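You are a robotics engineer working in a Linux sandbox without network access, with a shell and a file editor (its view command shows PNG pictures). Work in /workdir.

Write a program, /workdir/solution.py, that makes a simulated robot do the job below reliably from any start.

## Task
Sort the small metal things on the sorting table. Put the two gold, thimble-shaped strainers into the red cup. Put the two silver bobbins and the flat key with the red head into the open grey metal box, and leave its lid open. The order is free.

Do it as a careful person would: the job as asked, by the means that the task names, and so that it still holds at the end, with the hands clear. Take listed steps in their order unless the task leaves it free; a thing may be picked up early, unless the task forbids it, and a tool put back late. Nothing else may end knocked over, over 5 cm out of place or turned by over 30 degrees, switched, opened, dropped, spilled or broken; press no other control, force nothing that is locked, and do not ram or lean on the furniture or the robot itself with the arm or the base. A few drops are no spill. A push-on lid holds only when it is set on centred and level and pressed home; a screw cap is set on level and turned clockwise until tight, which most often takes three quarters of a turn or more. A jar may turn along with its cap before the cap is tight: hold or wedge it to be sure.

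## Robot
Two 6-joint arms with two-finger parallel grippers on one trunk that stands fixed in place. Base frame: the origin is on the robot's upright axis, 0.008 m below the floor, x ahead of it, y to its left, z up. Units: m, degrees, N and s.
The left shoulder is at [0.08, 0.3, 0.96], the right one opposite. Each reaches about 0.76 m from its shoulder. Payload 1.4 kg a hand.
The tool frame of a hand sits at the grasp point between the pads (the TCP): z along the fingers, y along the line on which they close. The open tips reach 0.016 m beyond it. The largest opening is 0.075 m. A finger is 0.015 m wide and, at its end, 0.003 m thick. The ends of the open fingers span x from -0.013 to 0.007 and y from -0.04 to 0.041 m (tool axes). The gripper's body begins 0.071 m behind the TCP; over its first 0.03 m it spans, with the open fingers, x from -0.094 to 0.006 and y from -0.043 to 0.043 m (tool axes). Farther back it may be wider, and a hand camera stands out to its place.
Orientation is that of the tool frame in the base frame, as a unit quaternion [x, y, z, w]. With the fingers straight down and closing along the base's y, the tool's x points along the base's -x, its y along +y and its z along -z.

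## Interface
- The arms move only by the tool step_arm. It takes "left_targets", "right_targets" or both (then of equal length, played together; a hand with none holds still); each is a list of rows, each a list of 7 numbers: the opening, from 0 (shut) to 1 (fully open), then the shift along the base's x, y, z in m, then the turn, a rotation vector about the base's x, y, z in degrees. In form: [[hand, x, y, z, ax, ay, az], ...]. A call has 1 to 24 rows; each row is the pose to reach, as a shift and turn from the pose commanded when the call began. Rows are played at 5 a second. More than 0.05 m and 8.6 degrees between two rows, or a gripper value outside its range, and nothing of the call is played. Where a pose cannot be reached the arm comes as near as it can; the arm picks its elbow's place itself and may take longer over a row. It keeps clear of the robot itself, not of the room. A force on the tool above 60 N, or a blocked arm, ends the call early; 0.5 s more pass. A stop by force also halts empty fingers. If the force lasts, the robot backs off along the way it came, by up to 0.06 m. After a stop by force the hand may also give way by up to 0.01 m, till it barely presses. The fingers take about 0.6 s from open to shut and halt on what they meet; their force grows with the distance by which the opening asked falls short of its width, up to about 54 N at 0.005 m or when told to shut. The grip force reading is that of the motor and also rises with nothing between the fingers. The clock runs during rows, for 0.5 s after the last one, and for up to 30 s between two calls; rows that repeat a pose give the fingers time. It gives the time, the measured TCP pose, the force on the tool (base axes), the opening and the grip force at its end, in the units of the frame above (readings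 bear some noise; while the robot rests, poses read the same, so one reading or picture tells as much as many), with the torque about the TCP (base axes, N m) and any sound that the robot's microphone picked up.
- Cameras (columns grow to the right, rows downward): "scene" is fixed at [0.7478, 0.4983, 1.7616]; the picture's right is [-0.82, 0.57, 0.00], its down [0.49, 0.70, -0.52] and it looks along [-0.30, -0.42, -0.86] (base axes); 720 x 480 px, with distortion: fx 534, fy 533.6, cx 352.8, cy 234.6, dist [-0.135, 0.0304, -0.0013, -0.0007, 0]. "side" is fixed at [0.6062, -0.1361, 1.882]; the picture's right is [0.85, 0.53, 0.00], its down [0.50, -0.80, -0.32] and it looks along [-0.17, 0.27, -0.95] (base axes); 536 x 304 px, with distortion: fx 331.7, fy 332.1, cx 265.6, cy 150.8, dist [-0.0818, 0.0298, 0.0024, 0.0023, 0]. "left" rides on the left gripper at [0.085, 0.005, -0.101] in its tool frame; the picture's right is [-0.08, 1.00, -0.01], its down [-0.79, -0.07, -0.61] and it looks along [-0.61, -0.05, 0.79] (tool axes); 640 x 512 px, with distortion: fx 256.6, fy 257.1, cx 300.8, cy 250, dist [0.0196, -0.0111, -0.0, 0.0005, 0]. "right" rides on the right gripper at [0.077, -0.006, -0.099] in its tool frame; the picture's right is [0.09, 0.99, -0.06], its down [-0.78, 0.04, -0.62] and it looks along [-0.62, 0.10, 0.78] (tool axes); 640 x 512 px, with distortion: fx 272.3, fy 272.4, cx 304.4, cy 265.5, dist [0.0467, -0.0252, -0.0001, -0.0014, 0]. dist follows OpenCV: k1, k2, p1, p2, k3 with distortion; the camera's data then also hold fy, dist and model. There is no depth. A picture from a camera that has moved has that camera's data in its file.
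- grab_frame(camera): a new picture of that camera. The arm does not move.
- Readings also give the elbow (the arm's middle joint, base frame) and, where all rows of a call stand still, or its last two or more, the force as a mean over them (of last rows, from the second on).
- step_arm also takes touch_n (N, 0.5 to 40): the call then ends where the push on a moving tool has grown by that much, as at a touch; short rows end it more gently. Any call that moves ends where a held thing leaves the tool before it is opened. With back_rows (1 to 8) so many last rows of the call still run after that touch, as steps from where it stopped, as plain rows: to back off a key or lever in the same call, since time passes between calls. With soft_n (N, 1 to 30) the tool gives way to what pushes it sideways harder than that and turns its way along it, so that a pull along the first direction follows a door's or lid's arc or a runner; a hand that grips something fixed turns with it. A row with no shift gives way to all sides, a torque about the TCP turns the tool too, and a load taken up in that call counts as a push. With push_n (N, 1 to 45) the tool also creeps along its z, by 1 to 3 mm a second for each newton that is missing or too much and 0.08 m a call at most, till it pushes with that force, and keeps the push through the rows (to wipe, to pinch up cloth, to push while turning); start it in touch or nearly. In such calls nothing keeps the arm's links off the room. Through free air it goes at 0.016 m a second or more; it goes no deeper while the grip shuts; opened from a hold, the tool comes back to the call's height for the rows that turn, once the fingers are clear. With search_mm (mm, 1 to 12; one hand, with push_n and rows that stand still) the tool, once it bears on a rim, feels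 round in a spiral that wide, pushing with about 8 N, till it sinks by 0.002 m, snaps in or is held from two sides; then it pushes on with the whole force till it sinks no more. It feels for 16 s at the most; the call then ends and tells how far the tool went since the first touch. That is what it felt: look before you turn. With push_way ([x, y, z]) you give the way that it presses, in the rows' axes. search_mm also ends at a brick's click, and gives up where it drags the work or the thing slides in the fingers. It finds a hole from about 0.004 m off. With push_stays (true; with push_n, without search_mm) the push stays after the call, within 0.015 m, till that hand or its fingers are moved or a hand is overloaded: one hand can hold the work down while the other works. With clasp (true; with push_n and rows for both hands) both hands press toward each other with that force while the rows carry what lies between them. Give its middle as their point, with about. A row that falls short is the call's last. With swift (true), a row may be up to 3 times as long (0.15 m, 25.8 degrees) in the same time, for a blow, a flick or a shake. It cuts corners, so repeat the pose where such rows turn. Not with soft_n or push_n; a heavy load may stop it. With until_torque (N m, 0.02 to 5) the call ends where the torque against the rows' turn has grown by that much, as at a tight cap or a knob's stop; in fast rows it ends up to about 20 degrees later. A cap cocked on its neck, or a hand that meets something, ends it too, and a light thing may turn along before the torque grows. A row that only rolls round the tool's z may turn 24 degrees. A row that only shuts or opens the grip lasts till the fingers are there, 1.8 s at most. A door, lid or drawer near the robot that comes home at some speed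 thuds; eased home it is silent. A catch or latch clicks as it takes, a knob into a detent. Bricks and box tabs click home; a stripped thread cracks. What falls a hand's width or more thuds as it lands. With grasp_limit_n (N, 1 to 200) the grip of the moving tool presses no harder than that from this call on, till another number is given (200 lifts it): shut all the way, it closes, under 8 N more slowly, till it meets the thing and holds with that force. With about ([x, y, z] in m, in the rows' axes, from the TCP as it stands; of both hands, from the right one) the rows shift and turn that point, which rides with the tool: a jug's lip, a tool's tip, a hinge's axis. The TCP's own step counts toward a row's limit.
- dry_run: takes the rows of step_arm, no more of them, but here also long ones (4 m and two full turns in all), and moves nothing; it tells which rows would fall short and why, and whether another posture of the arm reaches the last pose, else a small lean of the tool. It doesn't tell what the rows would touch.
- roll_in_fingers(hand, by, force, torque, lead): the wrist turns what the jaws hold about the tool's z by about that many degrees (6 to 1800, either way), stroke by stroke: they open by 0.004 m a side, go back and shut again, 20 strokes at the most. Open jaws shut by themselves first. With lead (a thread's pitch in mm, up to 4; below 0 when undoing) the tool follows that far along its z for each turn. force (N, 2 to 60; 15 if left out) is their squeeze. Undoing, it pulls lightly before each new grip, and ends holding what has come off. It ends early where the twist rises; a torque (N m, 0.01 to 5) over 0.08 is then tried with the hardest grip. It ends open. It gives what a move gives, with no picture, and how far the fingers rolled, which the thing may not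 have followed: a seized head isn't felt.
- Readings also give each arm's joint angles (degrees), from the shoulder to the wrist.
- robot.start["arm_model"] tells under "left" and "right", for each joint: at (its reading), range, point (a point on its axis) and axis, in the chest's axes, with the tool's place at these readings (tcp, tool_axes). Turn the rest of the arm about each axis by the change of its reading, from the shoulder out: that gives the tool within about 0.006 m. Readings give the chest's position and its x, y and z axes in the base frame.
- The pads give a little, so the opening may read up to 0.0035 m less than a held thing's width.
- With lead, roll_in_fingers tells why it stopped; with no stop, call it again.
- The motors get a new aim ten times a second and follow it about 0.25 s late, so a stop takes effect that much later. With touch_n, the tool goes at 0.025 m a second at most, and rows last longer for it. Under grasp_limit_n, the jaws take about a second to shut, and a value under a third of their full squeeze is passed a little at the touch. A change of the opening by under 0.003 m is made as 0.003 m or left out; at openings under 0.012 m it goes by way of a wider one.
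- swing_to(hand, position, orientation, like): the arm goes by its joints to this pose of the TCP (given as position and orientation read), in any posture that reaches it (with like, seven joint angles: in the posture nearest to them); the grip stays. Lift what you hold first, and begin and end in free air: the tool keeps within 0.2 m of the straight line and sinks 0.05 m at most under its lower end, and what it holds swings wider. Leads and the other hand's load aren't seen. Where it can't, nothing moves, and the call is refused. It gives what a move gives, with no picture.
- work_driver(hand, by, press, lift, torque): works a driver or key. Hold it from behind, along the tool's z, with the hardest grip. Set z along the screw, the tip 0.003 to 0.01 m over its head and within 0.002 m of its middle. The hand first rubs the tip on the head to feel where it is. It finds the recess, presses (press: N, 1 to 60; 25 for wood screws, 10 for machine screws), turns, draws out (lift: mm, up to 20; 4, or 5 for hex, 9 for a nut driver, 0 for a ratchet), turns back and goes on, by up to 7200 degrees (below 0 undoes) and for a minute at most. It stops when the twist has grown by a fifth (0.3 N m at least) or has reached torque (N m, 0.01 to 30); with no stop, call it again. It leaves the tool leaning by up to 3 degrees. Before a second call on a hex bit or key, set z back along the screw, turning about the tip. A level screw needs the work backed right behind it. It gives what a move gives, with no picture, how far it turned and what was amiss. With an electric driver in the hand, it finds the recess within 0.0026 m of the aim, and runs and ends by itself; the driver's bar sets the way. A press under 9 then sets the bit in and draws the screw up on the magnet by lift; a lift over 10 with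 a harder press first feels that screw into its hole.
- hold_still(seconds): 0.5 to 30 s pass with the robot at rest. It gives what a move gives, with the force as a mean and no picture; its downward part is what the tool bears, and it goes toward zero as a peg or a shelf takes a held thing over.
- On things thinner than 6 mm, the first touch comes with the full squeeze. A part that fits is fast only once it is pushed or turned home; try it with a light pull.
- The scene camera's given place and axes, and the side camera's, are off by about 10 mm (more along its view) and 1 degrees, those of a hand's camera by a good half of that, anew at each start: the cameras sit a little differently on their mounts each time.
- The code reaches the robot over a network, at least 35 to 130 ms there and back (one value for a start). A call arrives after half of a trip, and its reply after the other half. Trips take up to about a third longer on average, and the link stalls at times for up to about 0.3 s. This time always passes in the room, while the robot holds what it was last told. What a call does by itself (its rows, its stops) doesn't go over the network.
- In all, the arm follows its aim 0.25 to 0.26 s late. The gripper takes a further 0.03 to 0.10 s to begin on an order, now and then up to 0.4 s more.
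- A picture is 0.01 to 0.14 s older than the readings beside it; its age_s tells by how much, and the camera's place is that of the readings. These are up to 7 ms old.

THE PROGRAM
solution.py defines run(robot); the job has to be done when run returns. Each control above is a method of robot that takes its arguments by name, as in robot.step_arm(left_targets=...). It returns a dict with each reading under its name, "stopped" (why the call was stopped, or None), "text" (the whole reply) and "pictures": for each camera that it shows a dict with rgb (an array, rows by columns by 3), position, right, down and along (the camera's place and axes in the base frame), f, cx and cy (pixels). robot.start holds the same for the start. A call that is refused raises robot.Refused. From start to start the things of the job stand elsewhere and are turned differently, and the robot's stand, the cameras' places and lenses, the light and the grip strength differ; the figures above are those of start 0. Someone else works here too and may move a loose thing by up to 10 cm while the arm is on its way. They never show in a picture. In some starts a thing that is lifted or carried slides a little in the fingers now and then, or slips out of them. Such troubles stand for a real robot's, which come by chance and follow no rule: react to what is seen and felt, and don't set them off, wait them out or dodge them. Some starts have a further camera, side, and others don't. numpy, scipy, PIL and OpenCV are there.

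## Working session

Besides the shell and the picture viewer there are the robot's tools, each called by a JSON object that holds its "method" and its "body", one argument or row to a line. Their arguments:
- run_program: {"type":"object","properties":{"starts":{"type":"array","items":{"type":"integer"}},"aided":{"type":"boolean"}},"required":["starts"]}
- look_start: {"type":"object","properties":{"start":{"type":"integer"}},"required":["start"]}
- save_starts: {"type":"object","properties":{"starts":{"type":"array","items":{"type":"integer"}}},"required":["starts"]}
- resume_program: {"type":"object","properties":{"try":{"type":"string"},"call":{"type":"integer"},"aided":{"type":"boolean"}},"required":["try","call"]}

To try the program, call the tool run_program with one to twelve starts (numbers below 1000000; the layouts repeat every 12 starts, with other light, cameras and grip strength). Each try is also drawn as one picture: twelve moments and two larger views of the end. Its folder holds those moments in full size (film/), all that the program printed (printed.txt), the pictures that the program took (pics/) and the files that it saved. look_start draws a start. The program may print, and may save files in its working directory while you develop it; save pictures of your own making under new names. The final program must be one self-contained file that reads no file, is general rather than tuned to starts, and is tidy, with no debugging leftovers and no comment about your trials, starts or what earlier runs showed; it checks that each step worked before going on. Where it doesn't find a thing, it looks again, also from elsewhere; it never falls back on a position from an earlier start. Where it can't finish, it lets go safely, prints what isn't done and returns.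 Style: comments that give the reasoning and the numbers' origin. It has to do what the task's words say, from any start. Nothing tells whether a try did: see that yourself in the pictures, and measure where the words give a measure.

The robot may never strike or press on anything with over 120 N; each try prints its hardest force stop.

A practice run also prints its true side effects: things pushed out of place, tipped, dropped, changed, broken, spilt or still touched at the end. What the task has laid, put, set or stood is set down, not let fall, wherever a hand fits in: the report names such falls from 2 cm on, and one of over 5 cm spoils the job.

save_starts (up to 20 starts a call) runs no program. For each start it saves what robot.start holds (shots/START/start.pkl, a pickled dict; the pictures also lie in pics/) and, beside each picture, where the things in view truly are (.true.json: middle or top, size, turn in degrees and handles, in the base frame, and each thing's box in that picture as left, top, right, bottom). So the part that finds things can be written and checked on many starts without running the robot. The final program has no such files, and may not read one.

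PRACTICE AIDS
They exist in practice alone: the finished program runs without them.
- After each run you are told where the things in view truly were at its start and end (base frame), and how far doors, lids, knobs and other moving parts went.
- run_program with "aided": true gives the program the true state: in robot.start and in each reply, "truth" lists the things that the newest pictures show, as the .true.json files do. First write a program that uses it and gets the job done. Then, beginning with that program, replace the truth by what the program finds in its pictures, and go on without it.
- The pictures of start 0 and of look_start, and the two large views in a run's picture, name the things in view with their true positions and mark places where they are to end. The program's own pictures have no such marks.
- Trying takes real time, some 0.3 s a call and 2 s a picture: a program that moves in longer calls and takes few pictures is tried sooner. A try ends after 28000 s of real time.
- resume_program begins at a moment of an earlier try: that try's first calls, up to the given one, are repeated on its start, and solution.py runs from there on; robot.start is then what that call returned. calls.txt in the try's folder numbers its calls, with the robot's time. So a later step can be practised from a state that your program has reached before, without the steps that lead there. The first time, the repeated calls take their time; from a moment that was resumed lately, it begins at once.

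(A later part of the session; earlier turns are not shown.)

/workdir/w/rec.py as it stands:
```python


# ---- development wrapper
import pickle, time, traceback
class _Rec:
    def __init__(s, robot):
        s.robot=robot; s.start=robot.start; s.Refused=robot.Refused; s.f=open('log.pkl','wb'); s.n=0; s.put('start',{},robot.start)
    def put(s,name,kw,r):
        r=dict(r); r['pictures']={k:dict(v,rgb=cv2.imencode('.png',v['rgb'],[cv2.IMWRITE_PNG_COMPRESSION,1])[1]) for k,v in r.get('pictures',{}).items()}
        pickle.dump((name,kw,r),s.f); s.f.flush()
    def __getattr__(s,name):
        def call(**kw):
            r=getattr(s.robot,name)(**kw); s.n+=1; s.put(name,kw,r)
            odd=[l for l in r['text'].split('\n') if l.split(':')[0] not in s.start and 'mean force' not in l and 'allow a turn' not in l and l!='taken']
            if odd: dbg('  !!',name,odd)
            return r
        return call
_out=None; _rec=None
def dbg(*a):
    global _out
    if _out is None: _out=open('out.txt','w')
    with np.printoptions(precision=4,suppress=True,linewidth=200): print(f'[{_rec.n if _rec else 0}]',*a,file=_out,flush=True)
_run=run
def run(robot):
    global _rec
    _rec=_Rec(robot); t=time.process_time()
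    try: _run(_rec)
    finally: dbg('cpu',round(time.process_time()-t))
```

View /workdir/runs/016_start215/film.png

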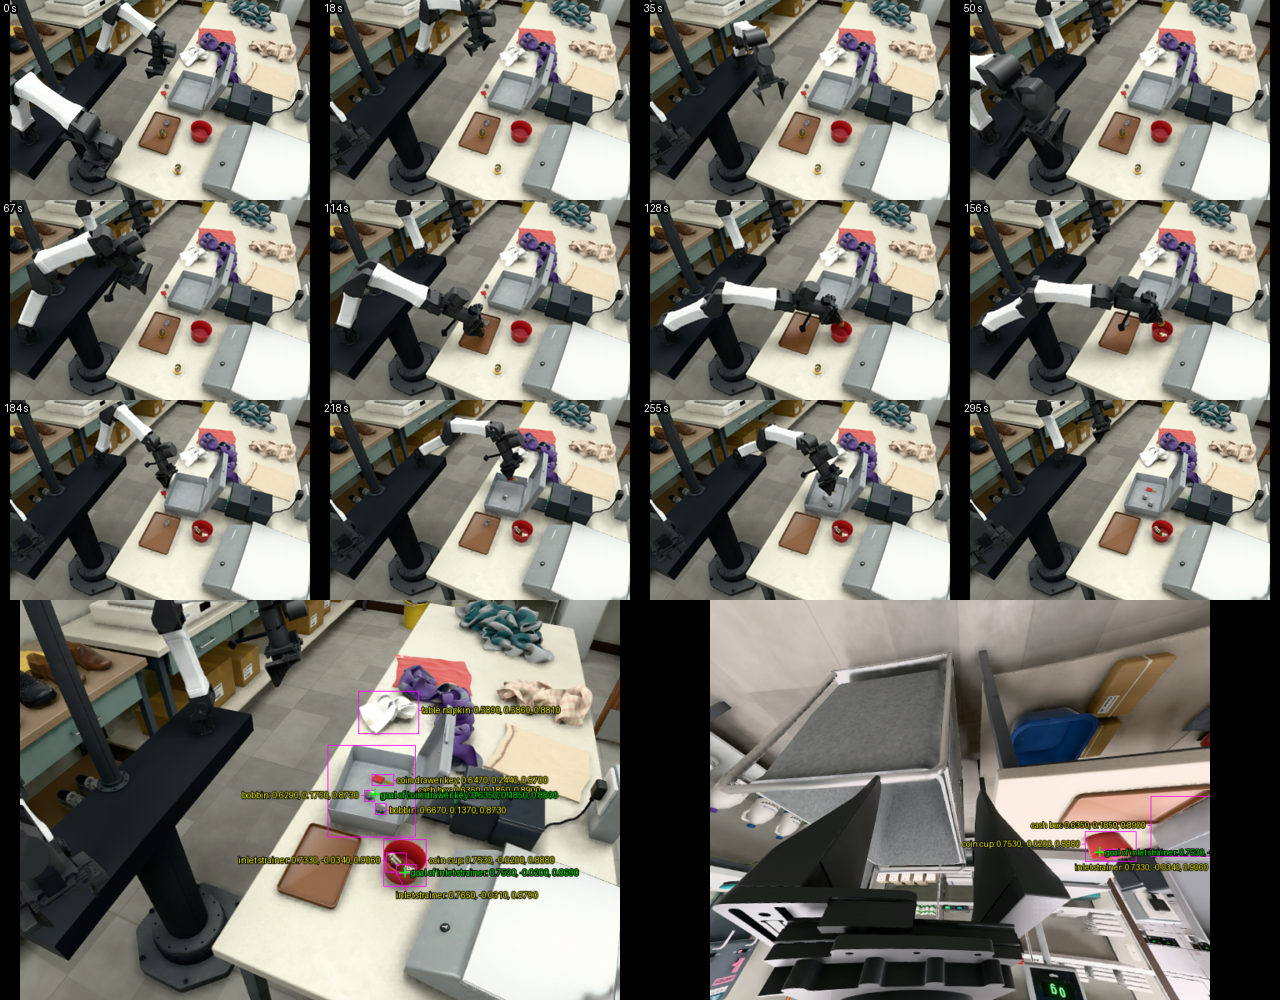

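```bash
cd /workdir && cat src/i_job.py
```

```text
# -------------------------------------------------------------------------------------- the job

# Poses of the left hand as x, y, z, heading and tilt; the right one's are their mirror images.
# They keep a hand's breadth above where the hands start, and work each joint through its range.
PARKED = (0.28, 0.4, 1.03, 20, 15)
SURVEY = [(0.36, 0.36, 1.06, 0, 25), (0.4, 0.42, 1.05, -45, 20), (0.46, 0.33, 1.08, -85, 10),
          (0.44, 0.28, 1.04, -35, 5), (0.5, 0.25, 1.14, 0, 40), (0.46, 0.3, 1.04, 55, 15),
          (0.4, 0.22, 0.99, 0, 10), (0.36, 0.12, 1.1, -15, 30), (0.48, 0.05, 1.06, -80, 20),
          (0.46, -0.06, 1.02, -45, 30), (0.53, 0.06, 1.02, -20, 45), (0.45, 0.1, 1.06, 35, 25)]
# Two shorter rounds, taken in turn, for looking over the table again.
ROUNDS = [[(0.38, 0.38, 1.05, 10, 10), (0.46, 0.3, 1.06, -50, 15), (0.4, 0.15, 1.04, -10, 10),
           (0.48, 0.02, 1.04, -30, 15)],
          [(0.44, 0.42, 1.05, -30, 10), (0.42, 0.25, 1.02, 0, 0), (0.47, 0.15, 1.06, 45, 15),
           (0.46, 0.05, 1.04, -75, 10)]]
TRAVEL_HEIGHT = 0.072  # of the hand's or its load's lowest point: 15 mm above the box's walls
ATTEMPTS, TRIES_AT_ONE_PLACE = 30, 4


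def mirrored(hand, x, y, z, heading, tilt):
    side = SIDE[hand.side]
    return Pose(np.array([x, y * side, z]), tool_axes(heading * side, tilt))


def has_moved(before, after):
    """Whether a thing is so far from where it was taken to be that the plan has to be made anew."""
    turned = abs((after.yaw - before.yaw + 180) % 360 - 180) * (after.shape in YAWS)
    return length((after.place - before.place)[:2]) > 0.008 or turned > 7


class Job:
    def __init__(self, robot):
        self.hands = [Hand(robot, side) for side in SIDE]
        self.scene, self.busy, self.rounds = None, None, cycle(ROUNDS)

    def raised(self, hand, pose):
        """The same pose, at least so high that nothing on the table but the lid can be hit."""
        balls = self.balls(hand)
        for _ in range(2):  # higher up the hand has to tilt more, which lowers its camera
            place, axes = hand.arm.true_pose(hand.arm.reaching(pose.place, pose.axes))
            lowest = (carried(balls, place, axes)[:, 2] - balls[:, 3]).min()
            pose = Pose(place + UP * max(self.scene.table + TRAVEL_HEIGHT - lowest, 0), pose.axes)
        return pose

    @staticmethod
    def balls(hand):
        balls = hand_balls(hand.arm, max(hand.gap(), hand.opening))
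        if hand.load is None:
            return balls
        return np.vstack([balls, np.pad(hand.load, ((0, 0), (0, 1)))])

    def room_along(self, hand, route):
        return room(self.scene, self.balls(hand), *hand.arm.true_pose(hand.lines(route)))

    def rise(self, hand):
        """Goes straight up to travel height; a hand that has pressed on something falls short."""
        for slack in (0.005, 0.008, 0.008):
            goal = self.raised(hand, hand.pose())
            if goal.place[2] - hand.pose().place[2] > slack:
                hand.move(goal, LADEN)

    def travel(self, hand, pose, opening=None):
        """Brings a hand above a pose, round the lid if need be, with the other hand parked."""
        if self.busy not in (hand, None):
            self.park(self.busy)
        self.busy = hand
        if not self.scene:
            hand.move(pose)
            return
        self.rise(hand)
        if opening:
            hand.opening = opening
        start, goal = hand.pose(), self.raised(hand, pose)
        drawn_in = [Pose(np.minimum(end.place, [0.42, 1, 2]), end.axes) for end in (start, goal)]
        for route in ([start, goal], [start, *drawn_in, goal]):
            free = self.room_along(hand, route)
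            if free.min() >= min(0.01, free[0] - 0.002):
                for stop in route[1:]:
                    hand.move(stop)
                return
        raise Setback("the lid is in the way")

    def park(self, hand):
        self.travel(hand, mirrored(hand, *PARKED))
        self.busy = None

    def pictures_from(self, poses):
        views = []
        for hand in sorted(self.hands, key=lambda hand: hand is not self.busy):
            for pose in poses[::-1] if hand is self.busy else poses:
                self.travel(hand, mirrored(hand, *pose), WIDEST)
                views.append(hand.look())
        return views

    def survey(self):
        """Calibrates the arms and finds the table with all that is on it."""
        for hand in self.hands:
            pose = hand.pose()
            hand.move(Pose(np.maximum(pose.place, [0, -1, 0.98]), pose.axes))
            self.park(hand)
        views = self.pictures_from(SURVEY)
        agreeing = calibrate([hand.arm for hand in self.hands], views)
        dbg('calibrated', agreeing, *[(np.degrees(h.arm.offsets).round(1), h.arm.fingers_seen) for h in self.hands]) #DEV
        if agreeing < 400:
            raise Setback("the pictures do not agree with each other")
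        scene = Scene(views)
        scene.find_all(views)
        self.scene = scene

    def look_round(self):
        """Looks over the table, and from more places for as long as something is in doubt."""
        views = []
        for _ in ROUNDS:
            views = views[-8:] + self.pictures_from(next(self.rounds))
            self.scene.find_all(views)
            if not self.in_doubt():
                return

    def in_doubt(self):
        known = [*self.scene.vessels.values(), *self.scene.things]
        return sum(certainty(thing) > SURE for thing in known) < len(WALLS) + sum(WANTED.values())

    def choose_hand(self, thing):
        offers = []
        for hand in self.hands:
            with suppress(Setback):
                grip = plan_grip(hand.arm, self.scene, thing)
                release = plan_release(hand.arm, self.scene, thing, grip)
                stretch = length(np.array([grip.place, release.place]) - arm_root(hand.side)).sum()
                offers.append((grip.cost + release.cost + stretch / 0.1, hand))
                dbg('offer', hand.side, grip.cost, release.cost, stretch) #DEV
        if not offers:
            raise Setback("neither hand can bring it to its vessel")
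        return min(offers, key=lambda offer: offer[0])[1]

    def seen_again(self, thing, view):
        """A thing as a close picture shows it. One that has been found at the same place again
        after a setback is there, even if the light makes it faint from this side."""
        found = self.scene.remeasured(thing, [view])
        if certainty(found) < (0.7 if self.scene.tries(thing) else 1):
            raise Setback(f"the {thing.kind} is no longer where it was")
        self.scene.update(thing, found)
        return found

    def pick(self, hand, thing):
        """Grips a thing. Returns it as last seen, and the pose of the grip."""
        hold = HOLDS[thing.shape]
        self.travel(hand, plan_grip(hand.arm, self.scene, thing), hold.width + SPARE)
        view = hand.look()
        thing = self.seen_again(thing, view)
        if not self.scene.tries(thing) and self.scene.is_changed(view):
            raise Setback("something near it has been moved")
        # A last look from just above it, where the arm's errors are the same as in the grip.
        grip, planned_for = plan_grip(hand.arm, self.scene, thing), thing
        self.travel(hand, grip)
        hand.move(grip.shifted(0.03 * UP), LADEN)
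        thing = self.seen_again(thing, hand.look())
        if has_moved(planned_for, thing):
            raise Setback(f"the {thing.kind} has been moved")
        grip = grip.shifted(thing.place - planned_for.place)
        if hand.lower(grip) > 0.011:
            raise Setback("something is in the hand's way")
        hand.set_fingers(0)
        dbg('gripped', thing.shape, thing.place, hand.gap(), hand.pose().place - grip.place) #DEV
        if not 0.4 * hold.width < hand.gap() < hold.width + 0.013:
            hand.set_fingers(hold.width + SPARE)
            raise Setback(f"the fingers missed the {thing.kind}")
        self.scene.things.remove(thing)
        hand.load = load_points(thing, hand.pose())
        return thing, hand.pose()

    def lift_off(self, hand, vessel):
        """Lifts a load on a slant toward its vessel, where there is room for that. What stands
        outside the tray may be close to the table's edge, which is no place to hold it high."""
        start = hand.pose().shifted(0.025 * UP)
        if inside(self.scene.vessels["tray"], start.place):
            return
        way = (vessel.place - start.place) * [1, 1, 0]
        for share in (0.5, 0.3):
            goal = self.raised(hand, start.shifted(share * way))
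            if self.room_along(hand, [start, goal]).min() > 0.015:
                hand.move(goal, via=[start])
                return

    def stays(self, vessel, view, tries):
        """Whether a close picture shows a vessel where it was. The cup is found anew in it; the
        box is grey like much else, so that one picture can do no more than confirm it."""
        if vessel.kind == "cup":
            return not has_moved(vessel, self.scene.find_vessel("cup", [view]))
        if certainty(self.scene.remeasured(vessel, [view])) < 0.8 - 0.3 * tries:
            raise Setback("the box is no longer where it was")
        return True

    def bring_over(self, hand, thing, grip):
        """Carries a gripped thing to above its vessel. Returns the pose at which to let go."""
        scene = self.scene
        for _ in range(4):
            vessel = scene.vessels[HOME[thing.kind]]
            self.travel(hand, plan_release(hand.arm, scene, thing, grip))
            if self.stays(vessel, hand.look(), scene.tries(thing)):
                release = plan_release(hand.arm, scene, thing, grip)
                self.travel(hand, release)
                return release
        raise Setback(f"the {vessel.kind} does not stay in one place")

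    def as_left(self, hand, thing, grip, trust=1.3):
        """Where a gripped thing comes to lie if it leaves the hand now; trust is its certainty."""
        pose = hand.pose()
        motion = pose.axes @ grip.axes.T
        return self.scene.grounded(replace(
            thing, place=pose.place + motion @ (thing.place - grip.place),
            yaw=thing.yaw + np.degrees(np.arctan2(motion[1, 0], motion[0, 0])),
            match=trust * LEAST_MATCH[thing.kind]))

    def lower_into(self, hand, thing, grip):
        """Brings a gripped thing down into its vessel, to well below the rim."""
        scene, kind = self.scene, HOME[thing.kind]
        for _ in range(2):
            rests = hand.lower(self.bring_over(hand, thing, grip)) > 0.005
            pose, vessel = hand.pose(), scene.vessels[kind]
            foot = carried(hand.load, pose.place, pose.axes)[:, 2].min()
            dbg('release', self.as_left(hand, thing, grip).place, 'fall', round(foot - scene.floor(vessel.place), 4), 'tip', np.degrees(np.arccos(min(1, (pose.axes @ grip.axes.T)[2, 2]))).round(), rests) #DEV
            if not rests or foot < vessel.place[2] + WALLS[kind][4] - 0.01:
                return
            # Most likely it has met the other strainer, whose place the cup's wall hides.
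            for other in scene.things:
                if kind == "cup" and inside(vessel, other.place):
                    scene.update(other, replace(other, place=self.as_left(hand, thing, grip).place))
        raise Setback(f"the {thing.kind} does not go down into the {kind}")

    def put(self, hand, thing, grip):
        """Sets a gripped thing down in its vessel, and looks whether it is there."""
        scene, kind = self.scene, HOME[thing.kind]
        self.lift_off(hand, scene.vessels[kind])
        self.lower_into(hand, thing, grip)
        thing = self.as_left(hand, thing, grip)
        hand.set_fingers(hand.gap() + LET_GO)
        scene.things.append(thing)
        self.rise(hand)
        view, vessel = hand.look(), scene.vessels[kind]
        found = scene.remeasured(thing, [view])
        if certainty(found) > 1:
            scene.update(thing, replace(found, match=1.5 * LEAST_MATCH[thing.kind]))
        if not self.stays(vessel, view, 0):
            raise Setback(f"the {kind} has been moved")

    def put_back(self, hand, grip):
        with suppress(Setback):
            self.travel(hand, grip)
        with suppress(Setback):
            pose = hand.pose()
            hand.lower(pose.shifted((grip.place - pose.place) * UP))
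        hand.set_fingers(hand.gap() + LET_GO)

    def sort(self, thing):
        dbg('== sort', thing.shape, thing.place) #DEV
        hand = self.choose_hand(thing)
        thing, grip = self.pick(hand, thing)
        try:
            self.put(hand, thing, grip)
        except Slip:  # it may bounce anywhere, so any sighting of it is to count for more
            self.scene.things.append(self.as_left(hand, thing, grip, trust=0.7))
            raise
        finally:
            if hand.holds():
                self.put_back(hand, grip)

    def waiting(self):
        """What is still to be sorted: what is sure and untried first, and of that the tall
        strainers, as they stand in the hands' way."""
        scene = self.scene
        things = [thing for thing in scene.things
                  if not scene.is_home(thing) and scene.tries(thing) < TRIES_AT_ONE_PLACE]
        return sorted(things, key=lambda thing: (
            certainty(thing) < SURE, scene.tries(thing) // 2, thing.kind != "strainer",
            length(thing.place - scene.vessels[HOME[thing.kind]].place)))

    def missing(self):
        return Counter(WANTED) - Counter(thing.kind for thing in self.scene.things
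                                         if self.scene.is_home(thing) and certainty(thing) > 1)

    def work(self):
        """Looks and sorts in turn, until a look shows nothing more to be done."""
        for _ in range(ATTEMPTS):
            thing = None
            try:
                first_look = not self.scene
                if first_look:
                    self.survey()
                if not first_look or self.in_doubt():
                    self.look_round()
                if not self.waiting():
                    return
                while self.waiting():
                    thing = self.waiting()[0]
                    self.sort(thing)
            except Setback as setback:
                print(f"Looking again, as {setback}.")
                dbg('SETBACK', setback) #DEV
                if thing:
                    self.scene.failures.append(thing.place)


def run(robot):
    job = Job(robot)
    job.work()
    with suppress(Setback):
        if job.busy:
            job.park(job.busy)
    for kind, count in (job.missing() if job.scene else WANTED).items():
        print(f"Not done: {count} x {kind} not known to be in the {HOME[kind]}.")
```

```bash
cd /workdir && cat w/mk.sh w/final.sh && wc -l src/*.py && ls runs | tail -20
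```

```text
#!/bin/sh
cd /workdir; cat src/*.py w/rec.py > solution.py; (cat src/*.py; echo; echo 'def dbg(*a):'; echo '    if VERB: print(*a)'; echo 'VERB=[]') > w/sol.py
#!/bin/sh
cd /workdir; cat src/*.py | grep -v '#DEV' > solution.py
  118 src/a_base.py
   65 src/b_arm.py
  101 src/c_shapes.py
  145 src/d_views.py
   98 src/e_calib.py
  276 src/f_scene.py
  147 src/g_plan.py
  107 src/h_hand.py
  310 src/i_job.py
 1367 total
015_start124
015_start125
015_start126
015_start127
015_start128
015_start129
015_start130
015_start131
016_start204
016_start205
016_start206
016_start207
016_start208
016_start209
016_start210
016_start211
016_start212
016_start213
016_start214
016_start215
```

```bash
cd /workdir && cat src/a_base.py src/b_arm.py src/c_shapes.py src/d_views.py
```

```text
"""Sorts two strainers into the red cup, and two bobbins and a key into the open box.

The arms read their pose some degrees wrong and the hand cameras sit some millimetres off their
data, which is too much for things of 25 mm. So the hands first look round the table, and these
errors are solved for from the pictures. Things are then found by colour and contrast, and placed
by fitting their outlines. Each one is measured again from close by just before it is gripped, its
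vessel likewise, and grips and paths are chosen against a model of what stands on the table.

Lengths are in metres and angles in degrees, but for joint vectors, which are in radians.
"""
from collections import Counter
from contextlib import suppress
from copy import copy
from dataclasses import dataclass, replace
from functools import cache, cached_property
from itertools import combinations, cycle, pairwise

import cv2
import numpy as np
from scipy import ndimage
from scipy.spatial import ConvexHull
from scipy.spatial.transform import Rotation

UP = np.array([0.0, 0.0, 1.0])


class Setback(Exception):
    """A step did not work; the hands have to get clear and look again."""


class Slip(Setback):
    """What a hand carried has left its fingers."""


def turn(axis, angle):
    """Rotation matrices about x, y or z (axis 0, 1 or 2) for an array of angles in radians."""
    angle = np.asarray(angle, float)
    i, j = (axis + 1) % 3, (axis + 2) % 3
    matrix = np.zeros(angle.shape + (3, 3))
    matrix[..., axis, axis] = 1
    matrix[..., i, i] = matrix[..., j, j] = np.cos(angle)
    matrix[..., j, i] = np.sin(angle)
    matrix[..., i, j] = -np.sin(angle)
    return matrix


def yawed(degrees):
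    return turn(2, np.radians(degrees))


def grid(*axes):
    """All combinations of the given values, one to a row."""
    return np.stack(np.meshgrid(*axes, indexing="ij"), -1).reshape(-1, len(axes)).astype(float)


def steps(reach, step):
    count = round(reach / step)
    return np.arange(-count, count + 1) * step


def length(vectors):
    return np.linalg.norm(vectors, axis=-1)


# ------------------------------------------------------------------------------------- the arms

SIDE = {"left": 1.0, "right": -1.0}
# Link measures, taken from the joints' points in robot.start["arm_model"].
SHOULDER_OUT, UPPER_ARM, FOREARM, WRIST = 0.02, 0.264, 0.2523, 0.074
STRAIGHT_ELBOW = np.radians(13.76)
WRIST_TO_TCP = np.array([0.044, 0.0, 0.1663])
# The joints' ranges less 4 degrees for settling; the elbow keeps a bend, as it is hard to steer
# when straight, and the arm stays in front of the robot.
JOINT_LOW = np.radians([-80, -30, 28, -84, -70, -112])
JOINT_HIGH = np.radians([80, 114, 160, 84, 70, 112])


def arm_root(side):
    return np.array([0.06, 0.3 * SIDE[side], 0.96])


def tool_axes(heading, tilt, lean=0.0):
    """Fingers down and swung forward by tilt toward heading; lean slants their closing line."""
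    down = np.diag([-1.0, 1.0, -1.0])
    return yawed(heading) @ turn(0, np.radians(lean)) @ turn(1, -np.radians(tilt)) @ down


def forward(side, joints):
    """Place and axes of the tool for joint vectors."""
    swing, shoulder, elbow, wrist, sway, roll = np.moveaxis(joints, -1, 0)
    plane = turn(2, swing)
    pitch = shoulder + elbow + wrist
    place = arm_root(side) + SHOULDER_OUT * plane[..., 0]
    for angle, link in ((shoulder, UPPER_ARM), (shoulder + elbow - STRAIGHT_ELBOW, FOREARM),
                        (pitch, WRIST)):
        place = place + link * (plane @ turn(1, angle))[..., 2]
    axes = plane @ turn(1, pitch) @ turn(0, -sway) @ turn(2, roll)
    return place + axes @ WRIST_TO_TCP, axes


def inverse(side, place, axes):
    """Joint vectors, elbow up, for tool poses; beyond reach the elbow comes out straight."""
    wrist = place - axes @ WRIST_TO_TCP - arm_root(side)
    swing = np.arctan2(wrist[..., 1], wrist[..., 0])
    local = turn(2, -swing) @ axes
    sway = np.arcsin(np.clip(local[..., 1, 2], -1, 1))
    roll = np.arctan2(local[..., 1, 0], local[..., 1, 1])
    pitch = np.arctan2(local[..., 0, 2], local[..., 2, 2]) % (2 * np.pi)
    out = length(wrist[..., :2]) - SHOULDER_OUT - WRIST * np.sin(pitch)
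    up = wrist[..., 2] - WRIST * np.cos(pitch)
    cosine = (out ** 2 + up ** 2 - UPPER_ARM ** 2 - FOREARM ** 2) / (2 * UPPER_ARM * FOREARM)
    bend = np.arccos(np.clip(cosine, -1, 1))
    shoulder = np.arctan2(out, up) - np.arctan2(FOREARM * np.sin(bend),
                                                UPPER_ARM + FOREARM * np.cos(bend))
    elbow = bend + STRAIGHT_ELBOW
    return np.stack([swing, shoulder, elbow, pitch - shoulder - elbow, sway, roll], -1)


def read_pose(reply, side):
    return (np.array(reply[f"{side}_position"]),
            Rotation.from_quat(reply[f"{side}_orientation"]).as_matrix())


def camera_axes(picture):
    return Rotation.from_matrix(
        np.column_stack([picture["right"], picture["down"], picture["along"]])).as_matrix()


class Arm:
    """Where an arm's tool and camera truly are for given joint readings."""

    def __init__(self, side, start):
        self.side = side
        place, axes = read_pose(start, side)
        self.mount_place = (start["pictures"][side]["position"] - place) @ axes
        self.mount_axes = axes.T @ camera_axes(start["pictures"][side])
        self.fingers_seen = np.zeros(3)  # where the camera sees the TCP, going by its own data
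        self.white = np.ones(3)
        self.set_errors(np.zeros(16))

    def set_errors(self, errors):
        """Six joint offsets, sag, a shift of the whole arm, and turn and shift of the camera."""
        self.offsets = errors[:6]
        self.sag = np.radians(1.35) + errors[6]  # the shoulder's give for each metre of reach
        # At the rest pose the TCP reads nearly right, in spite of the offsets.
        rest = np.array([0.4, 0.3 * SIDE[self.side], 0.885])
        joints = inverse(self.side, rest, tool_axes(0, 0))
        self.shift = rest - forward(self.side, joints + self.joint_errors(rest))[0] + errors[7:10]
        twist = Rotation.from_rotvec(errors[10:13]).as_matrix()
        self.eye_place = twist @ (self.mount_place - self.fingers_seen) + errors[13:16]
        self.eye_axes = twist @ self.mount_axes

    def joint_errors(self, place):
        reach = length((place - arm_root(self.side))[..., :2])
        return self.offsets + self.sag * reach[..., None] * np.eye(6)[1]

    def true_pose(self, joints):
        errors = self.joint_errors(forward(self.side, joints + self.offsets)[0] + self.shift)
        place, axes = forward(self.side, joints + errors)
        return place + self.shift, axes

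    def joints_for(self, place, axes):
        """Joint readings that give a true pose, and whether they are within range."""
        joints = inverse(self.side, place - self.shift, axes) - self.joint_errors(place)
        return joints, ((joints > JOINT_LOW) & (joints < JOINT_HIGH)).all(-1)

    def eye(self, place, axes):
        return place + axes @ self.eye_place, axes @ self.eye_axes

    def bearing(self, place):
        way = place - arm_root(self.side)
        return np.degrees(np.arctan2(way[..., 1], way[..., 0]))

    def reaching(self, place, axes):
        """Joints for a pose, with the fingers swung outward as far as it takes to reach it."""
        outward = yawed(self.bearing(place))
        swung = outward @ turn(1, -np.radians(np.arange(0, 80, 0.5))) @ outward.T @ axes
        joints, possible = self.joints_for(place, swung)
        if not possible.any():
            raise Setback(f"{place.round(2)} is out of the {self.side} arm's reach")
        return joints[possible.argmax()]


# ----------------------------------------------------------------------------------- the things


def lathed(*profile):
    """Points of a round convex part, from pairs of radius and height in millimetres."""
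    angles = np.arange(32) * np.pi / 16 + 0.01
    return np.concatenate([np.column_stack([r * np.cos(angles), r * np.sin(angles), np.full(32, z)])
                           for r, z in profile]) / 1000


def block(x0, x1, half_width, z0, z1, rounding=1):
    """Points of a block with rounded upright edges, from millimetres."""
    points = lathed((rounding, z0), (rounding, z1))
    points[:, 0] += np.where(points[:, 0] > 0, x1 - rounding, x0 + rounding) / 1000
    points[:, 1] += np.sign(points[:, 1]) * (half_width - rounding) / 1000
    return points


def tipped(parts, degrees):
    """The same thing fallen over toward x, with its middle above the origin."""
    parts = [part @ turn(1, np.radians(degrees)).T for part in parts]
    low, high = np.vstack(parts).min(0), np.vstack(parts).max(0)
    return [part - [(low[0] + high[0]) / 2, 0, low[2]] for part in parts]


# Sections through a finger in the tool frame at its tip, its knee and its root, measured in the
# hand cameras' pictures; y counts from the pad.
FINGER = np.array([[[6, 0.3, 16], [6, 2.8, 16], [-6.1, 2.8, 16], [-6.1, 0.3, 16]],
                   [[6.4, 0.3, -11.5], [6.4, 7.5, -11.5], [-27.4, 7.5, -11.5], [-27.4, 0.3, -11.5]],
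                   [[6, 3, -58], [6, 27.2, -58], [-83, 14, -58], [-83, 8, -58]]]) / 1000
WIDEST = 0.075


def finger_parts(gap):
    return [(FINGER[k:k + 2].reshape(-1, 3) + [0, gap / 2, 0]) * [1, side, 1]
            for side in (1, -1) for k in (0, 1)]


# Things as convex parts about the middle of their foot, at their usual size. The key's blade
# points along x, and so does the box from its lock to its hinge.
STRAINER = [lathed((16, 0), (16, 7.5)), lathed((12.5, 7.5), (10.5, 35.5), (1, 40))]
BOBBIN = [lathed((12.3, 0), (12.3, 1.5)), lathed((5, 0), (5, 14)), lathed((12.3, 12.5), (12.3, 14))]
RIM = block(-82.5, 82.5, 125, 51, 52, 7)
LID = np.vstack([block(-165, 0, 125, 2, 3, 7), block(-162, -3, 122, 23, 24, 7)])
LID_AXES, HINGE = turn(1, np.radians(105)), np.array([0.0855, 0, 0.056])
SHAPES = {
    "strainer": STRAINER,
    "fallen strainer": tipped(STRAINER, 101),
    "bobbin": BOBBIN,
    "fallen bobbin": tipped(BOBBIN, 90),
    "key": [block(-13, 13, 13, 0, 6, 2), block(12, 43, 4.5, 2, 4)],
    "cup": [lathed((38.5, 0), (44.5, 50))],
    "tray": [np.vstack([block(-63, 63, 98, 0, 1, 12), block(-65, 65, 100, 11, 12.5, 12)])],
    "box": [np.vstack([block(-78.5, 78.5, 121, 1, 2, 7), RIM]), RIM, LID @ LID_AXES.T + HINGE],
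    "open fingers": finger_parts(WIDEST),
}


@cache
def hulls(shape):
    return [ConvexHull(part) for part in SHAPES[shape]]


def silhouette(hull, eye):
    """The edges between the faces of a hull that an eye sees and those that it does not: their
    ends, from the eye, and the outward normals of the planes through them and the eye."""
    facing = hull.equations[:, :3] @ eye + hull.equations[:, 3] > 0
    face, corner = np.nonzero(facing[:, None] & ~facing[hull.neighbors])
    ends = hull.points[hull.simplices[face[:, None], (corner[:, None] + [1, 2]) % 3]] - eye
    normals = np.cross(ends[:, 0], ends[:, 1])
    normals *= np.sign(normals @ (eye - hull.points.mean(0)))[:, None]
    return ends, normals / length(normals)[:, None]


@dataclass(frozen=True, eq=False)
class Thing:
    shape: str
    place: np.ndarray
    yaw: float = 0.0
    scale: float = 1.0
    match: float = 0.0  # how well its outline was seen in the pictures

    @property
    def kind(self):
        return self.shape.removeprefix("fallen ")

    def to_base(self, points):
        return self.place + self.scale * np.asarray(points) @ yawed(self.yaw).T

    def to_own(self, points):
        return (points - self.place) @ yawed(self.yaw) / self.scale

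    def parts(self):
        return [self.to_base(part) for part in SHAPES[self.shape]]

    def changed(self, by):
        """Shifted by x, y and z, turned and scaled."""
        return replace(self, place=self.place + by[:3], yaw=self.yaw + by[3],
                       scale=self.scale + by[4])


# --------------------------------------------------------------------------------- the pictures

FINE, MEDIUM, COARSE = 0.7, 3.0, 7.0  # blurs in pixels at which outlines are fitted
# Ranges of hue and saturation once the camera's colour cast is taken out.
COLOURS = {"cup": (-20, 14, 0.5, 1), "tray": (13, 42, 0.18, 1), "box": (200, 250, 0.04, 0.25),
           "key": (-25, 11, 0.2, 1), "strainer": (35, 65, 0.35, 1), "bobbin": (0, 360, 0, 0.22)}


def sample(image, pixels):
    return cv2.remap(image, np.asarray(pixels, np.float32), None, cv2.INTER_LINEAR,
                     borderMode=cv2.BORDER_REPLICATE)


class View:
    """A hand camera's picture with the pose that it was taken from."""

    def __init__(self, picture, arm, in_front):
        """in_front holds the convex parts, in the tool frame, of the fingers and their load."""
        self.rgb, self.arm, self.in_front, self.blurred = picture["rgb"], arm, in_front, {}
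        self.lens = np.array([[picture["f"], 0, picture["cx"]],
                              [0, picture["fy"], picture["cy"]], [0, 0, 1]])
        self.distortion = np.array(picture["dist"], float)
        axes = camera_axes(picture) @ arm.mount_axes.T
        self.joints = inverse(arm.side, picture["position"] - axes @ arm.mount_place, axes)
        self.update_pose()

    def update_pose(self, slack=0.0):
        self.tool = self.arm.true_pose(self.joints + slack)
        self.place, self.axes = self.arm.eye(*self.tool)

    def project(self, points):
        """Pixels of points; those far out of view are put outside the picture."""
        local = (points - self.place) @ self.axes
        depth = np.maximum(local[..., 2], 1e-6)
        x, y = local[..., 0] / depth, local[..., 1] / depth
        k1, k2, p1, p2, _ = self.distortion
        square = x * x + y * y
        bulge = 1 + square * (k1 + k2 * square) + 2 * (p1 * y + p2 * x)
        pixels = np.stack([x * bulge + p2 * square, y * bulge + p1 * square], -1)
        pixels = pixels * self.lens.diagonal()[:2] + self.lens[:2, 2]
        pixels[square > 2.6] = -99  # beyond the corners, where the lens formula folds back
        return pixels

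    @cached_property
    def free(self):
        """Mask of the pixels that the hand itself does not cover."""
        mask = np.zeros(self.rgb.shape[:2], np.uint8)
        place, axes = self.tool
        body = self.project(place + np.array([[0.006, 0, -0.056]]) @ axes.T)
        mask[1:int(body[0, 1]), 1:-1] = 1
        for part in self.in_front:
            hull = cv2.convexHull(self.project(place + part @ axes.T).astype(np.int32))
            cv2.fillConvexPoly(mask, hull, 0)
        return cv2.erode(mask, np.ones((9, 9), np.uint8))

    def shows(self, pixels):
        rows, columns = self.free.shape
        return self.free[np.clip(pixels[..., 1], 0, rows - 1).astype(int),
                         np.clip(pixels[..., 0], 0, columns - 1).astype(int)] > 0

    def lab(self, pixels, blur):
        """Lab colours in the blurred picture, which is kept shrunk and in 16 bits to save room."""
        shrink = max(1, round(blur / 2))
        if blur not in self.blurred:
            lab = cv2.cvtColor(self.rgb.astype(np.float32) / 255, cv2.COLOR_RGB2Lab) * 200
            self.blurred[blur] = np.int16(cv2.GaussianBlur(lab, (0, 0), blur)[::shrink, ::shrink])
        return sample(self.blurred[blur], np.float32(pixels) / shrink) / np.float32(200)

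    def has_colour(self, kind, pixels):
        colours = np.float32(sample(self.rgb, pixels.round()) / self.arm.white)
        hue, saturation, _ = np.moveaxis(cv2.cvtColor(colours, cv2.COLOR_RGB2HSV), -1, 0)
        first, last, least, most = COLOURS[kind]
        return ((hue - first) % 360 <= last - first) & (saturation >= least) & (saturation <= most)

    def outline(self, thing, scene=None):
        """Points on the visible outline of a thing, and its outward normals in the picture."""
        eye = thing.to_own(self.place)
        cones = [silhouette(hull, eye) for hull in hulls(thing.shape)]
        ends, normals = (np.concatenate(each) for each in zip(*cones))
        owners = np.repeat(np.arange(len(cones)), [len(cone[1]) for cone in cones])
        # The points are spaced evenly as the camera sees them.
        distances = length(ends)
        spans = length(np.diff(ends / distances[..., None], axis=1))[:, 0] * self.lens[0, 0]
        starts = np.cumsum(spans) - spans
        along = np.arange(0, spans.sum(), np.clip(spans.sum() / 150, 2, 8))
        edge = np.searchsorted(starts, along, "right") - 1
        share = (along - starts[edge]) / spans[edge]
        weights = np.column_stack([1 - share, share]) / distances[edge]
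        rays = (ends[edge] * weights[..., None]).sum(1) / weights.sum(1, keepdims=True)
        points = thing.to_base(eye + rays)
        seen = self.shows(self.project(points))
        if thing.kind != "box":  # whose rims show against the rest of it
            for number, (_, sides) in enumerate(cones):
                outside = (rays @ sides.T).max(1, initial=0) > 0.002 * length(rays)
                seen &= outside | (owners[edge] == number)
        if scene:
            seen[seen] = ~scene.hides(points[seen], self.place, thing.kind)
        normals = (normals[edge][seen] @ yawed(thing.yaw).T @ self.axes)[:, :2]
        return points[seen], normals / length(normals)[:, None]

    def edginess(self, pixels, normals, blur):
        """High where the colour changes across an outline and is calm just outside it."""
        def edge(at):
            step = normals * (0.3 + blur)
            change = self.lab(at + step, blur) - self.lab(at - step, blur)
            change = np.sqrt(np.einsum("...i,...i", change, change))
            return change / (change + 12)  # levels off, so that a faint edge all round wins

        return edge(pixels) - 0.5 * edge(pixels + normals * (2 + 2 * blur))

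    def evenness(self, thing, scene):
        """How far all that lies some 4 mm outside a thing's outline has one colour, 0 to 1."""
        points, normals = self.outline(thing, scene)
        if not len(points):
            return 0.0
        margin = 3 + self.lens[0, 0] * 0.004 / length(self.place - thing.place)
        colours = self.lab([self.project(points) + margin * normals], FINE)[0]
        return np.mean(1 / (1 + (length(colours - np.median(colours, 0)) / 12) ** 2))


def fit(thing, views, spread, scene=None, rounds=4, tries=200):
    """Moves a thing's outline onto the edges in the pictures, by random search in ever
    narrower rounds. spread tells how far x, y, z, yaw and scale may be out."""
    chance = np.random.default_rng(0)
    spread = np.array(spread, float)
    for _ in range(rounds):
        shares = np.vstack([np.zeros(5), chance.uniform(-1, 1, (tries, 5))])
        nudged = [thing.changed(nudge) for nudge in np.diag(spread) / 100]
        total, count = np.zeros(len(shares)), 15  # a scrap of an outline counts for little
        for view in views:
            points, normals = view.outline(thing, scene)
            if len(points) < 15:
                continue
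            pixels, own = view.project(points), thing.to_own(points)
            slopes = np.array([view.project(other.to_base(own)) - pixels for other in nudged]) * 100
            reach = length(slopes).mean(1).max()
            blur = FINE if reach < 8 else MEDIUM if reach < 18 or spread[0] < 0.016 else COARSE
            moved = pixels + np.tensordot(shares, slopes, 1)
            total += view.edginess(moved, normals, blur).sum(1)
            count += len(points)
        thing = replace(thing.changed(shares[total.argmax()] * spread), match=total.max() / count)
        spread *= 0.6
    return thing
```

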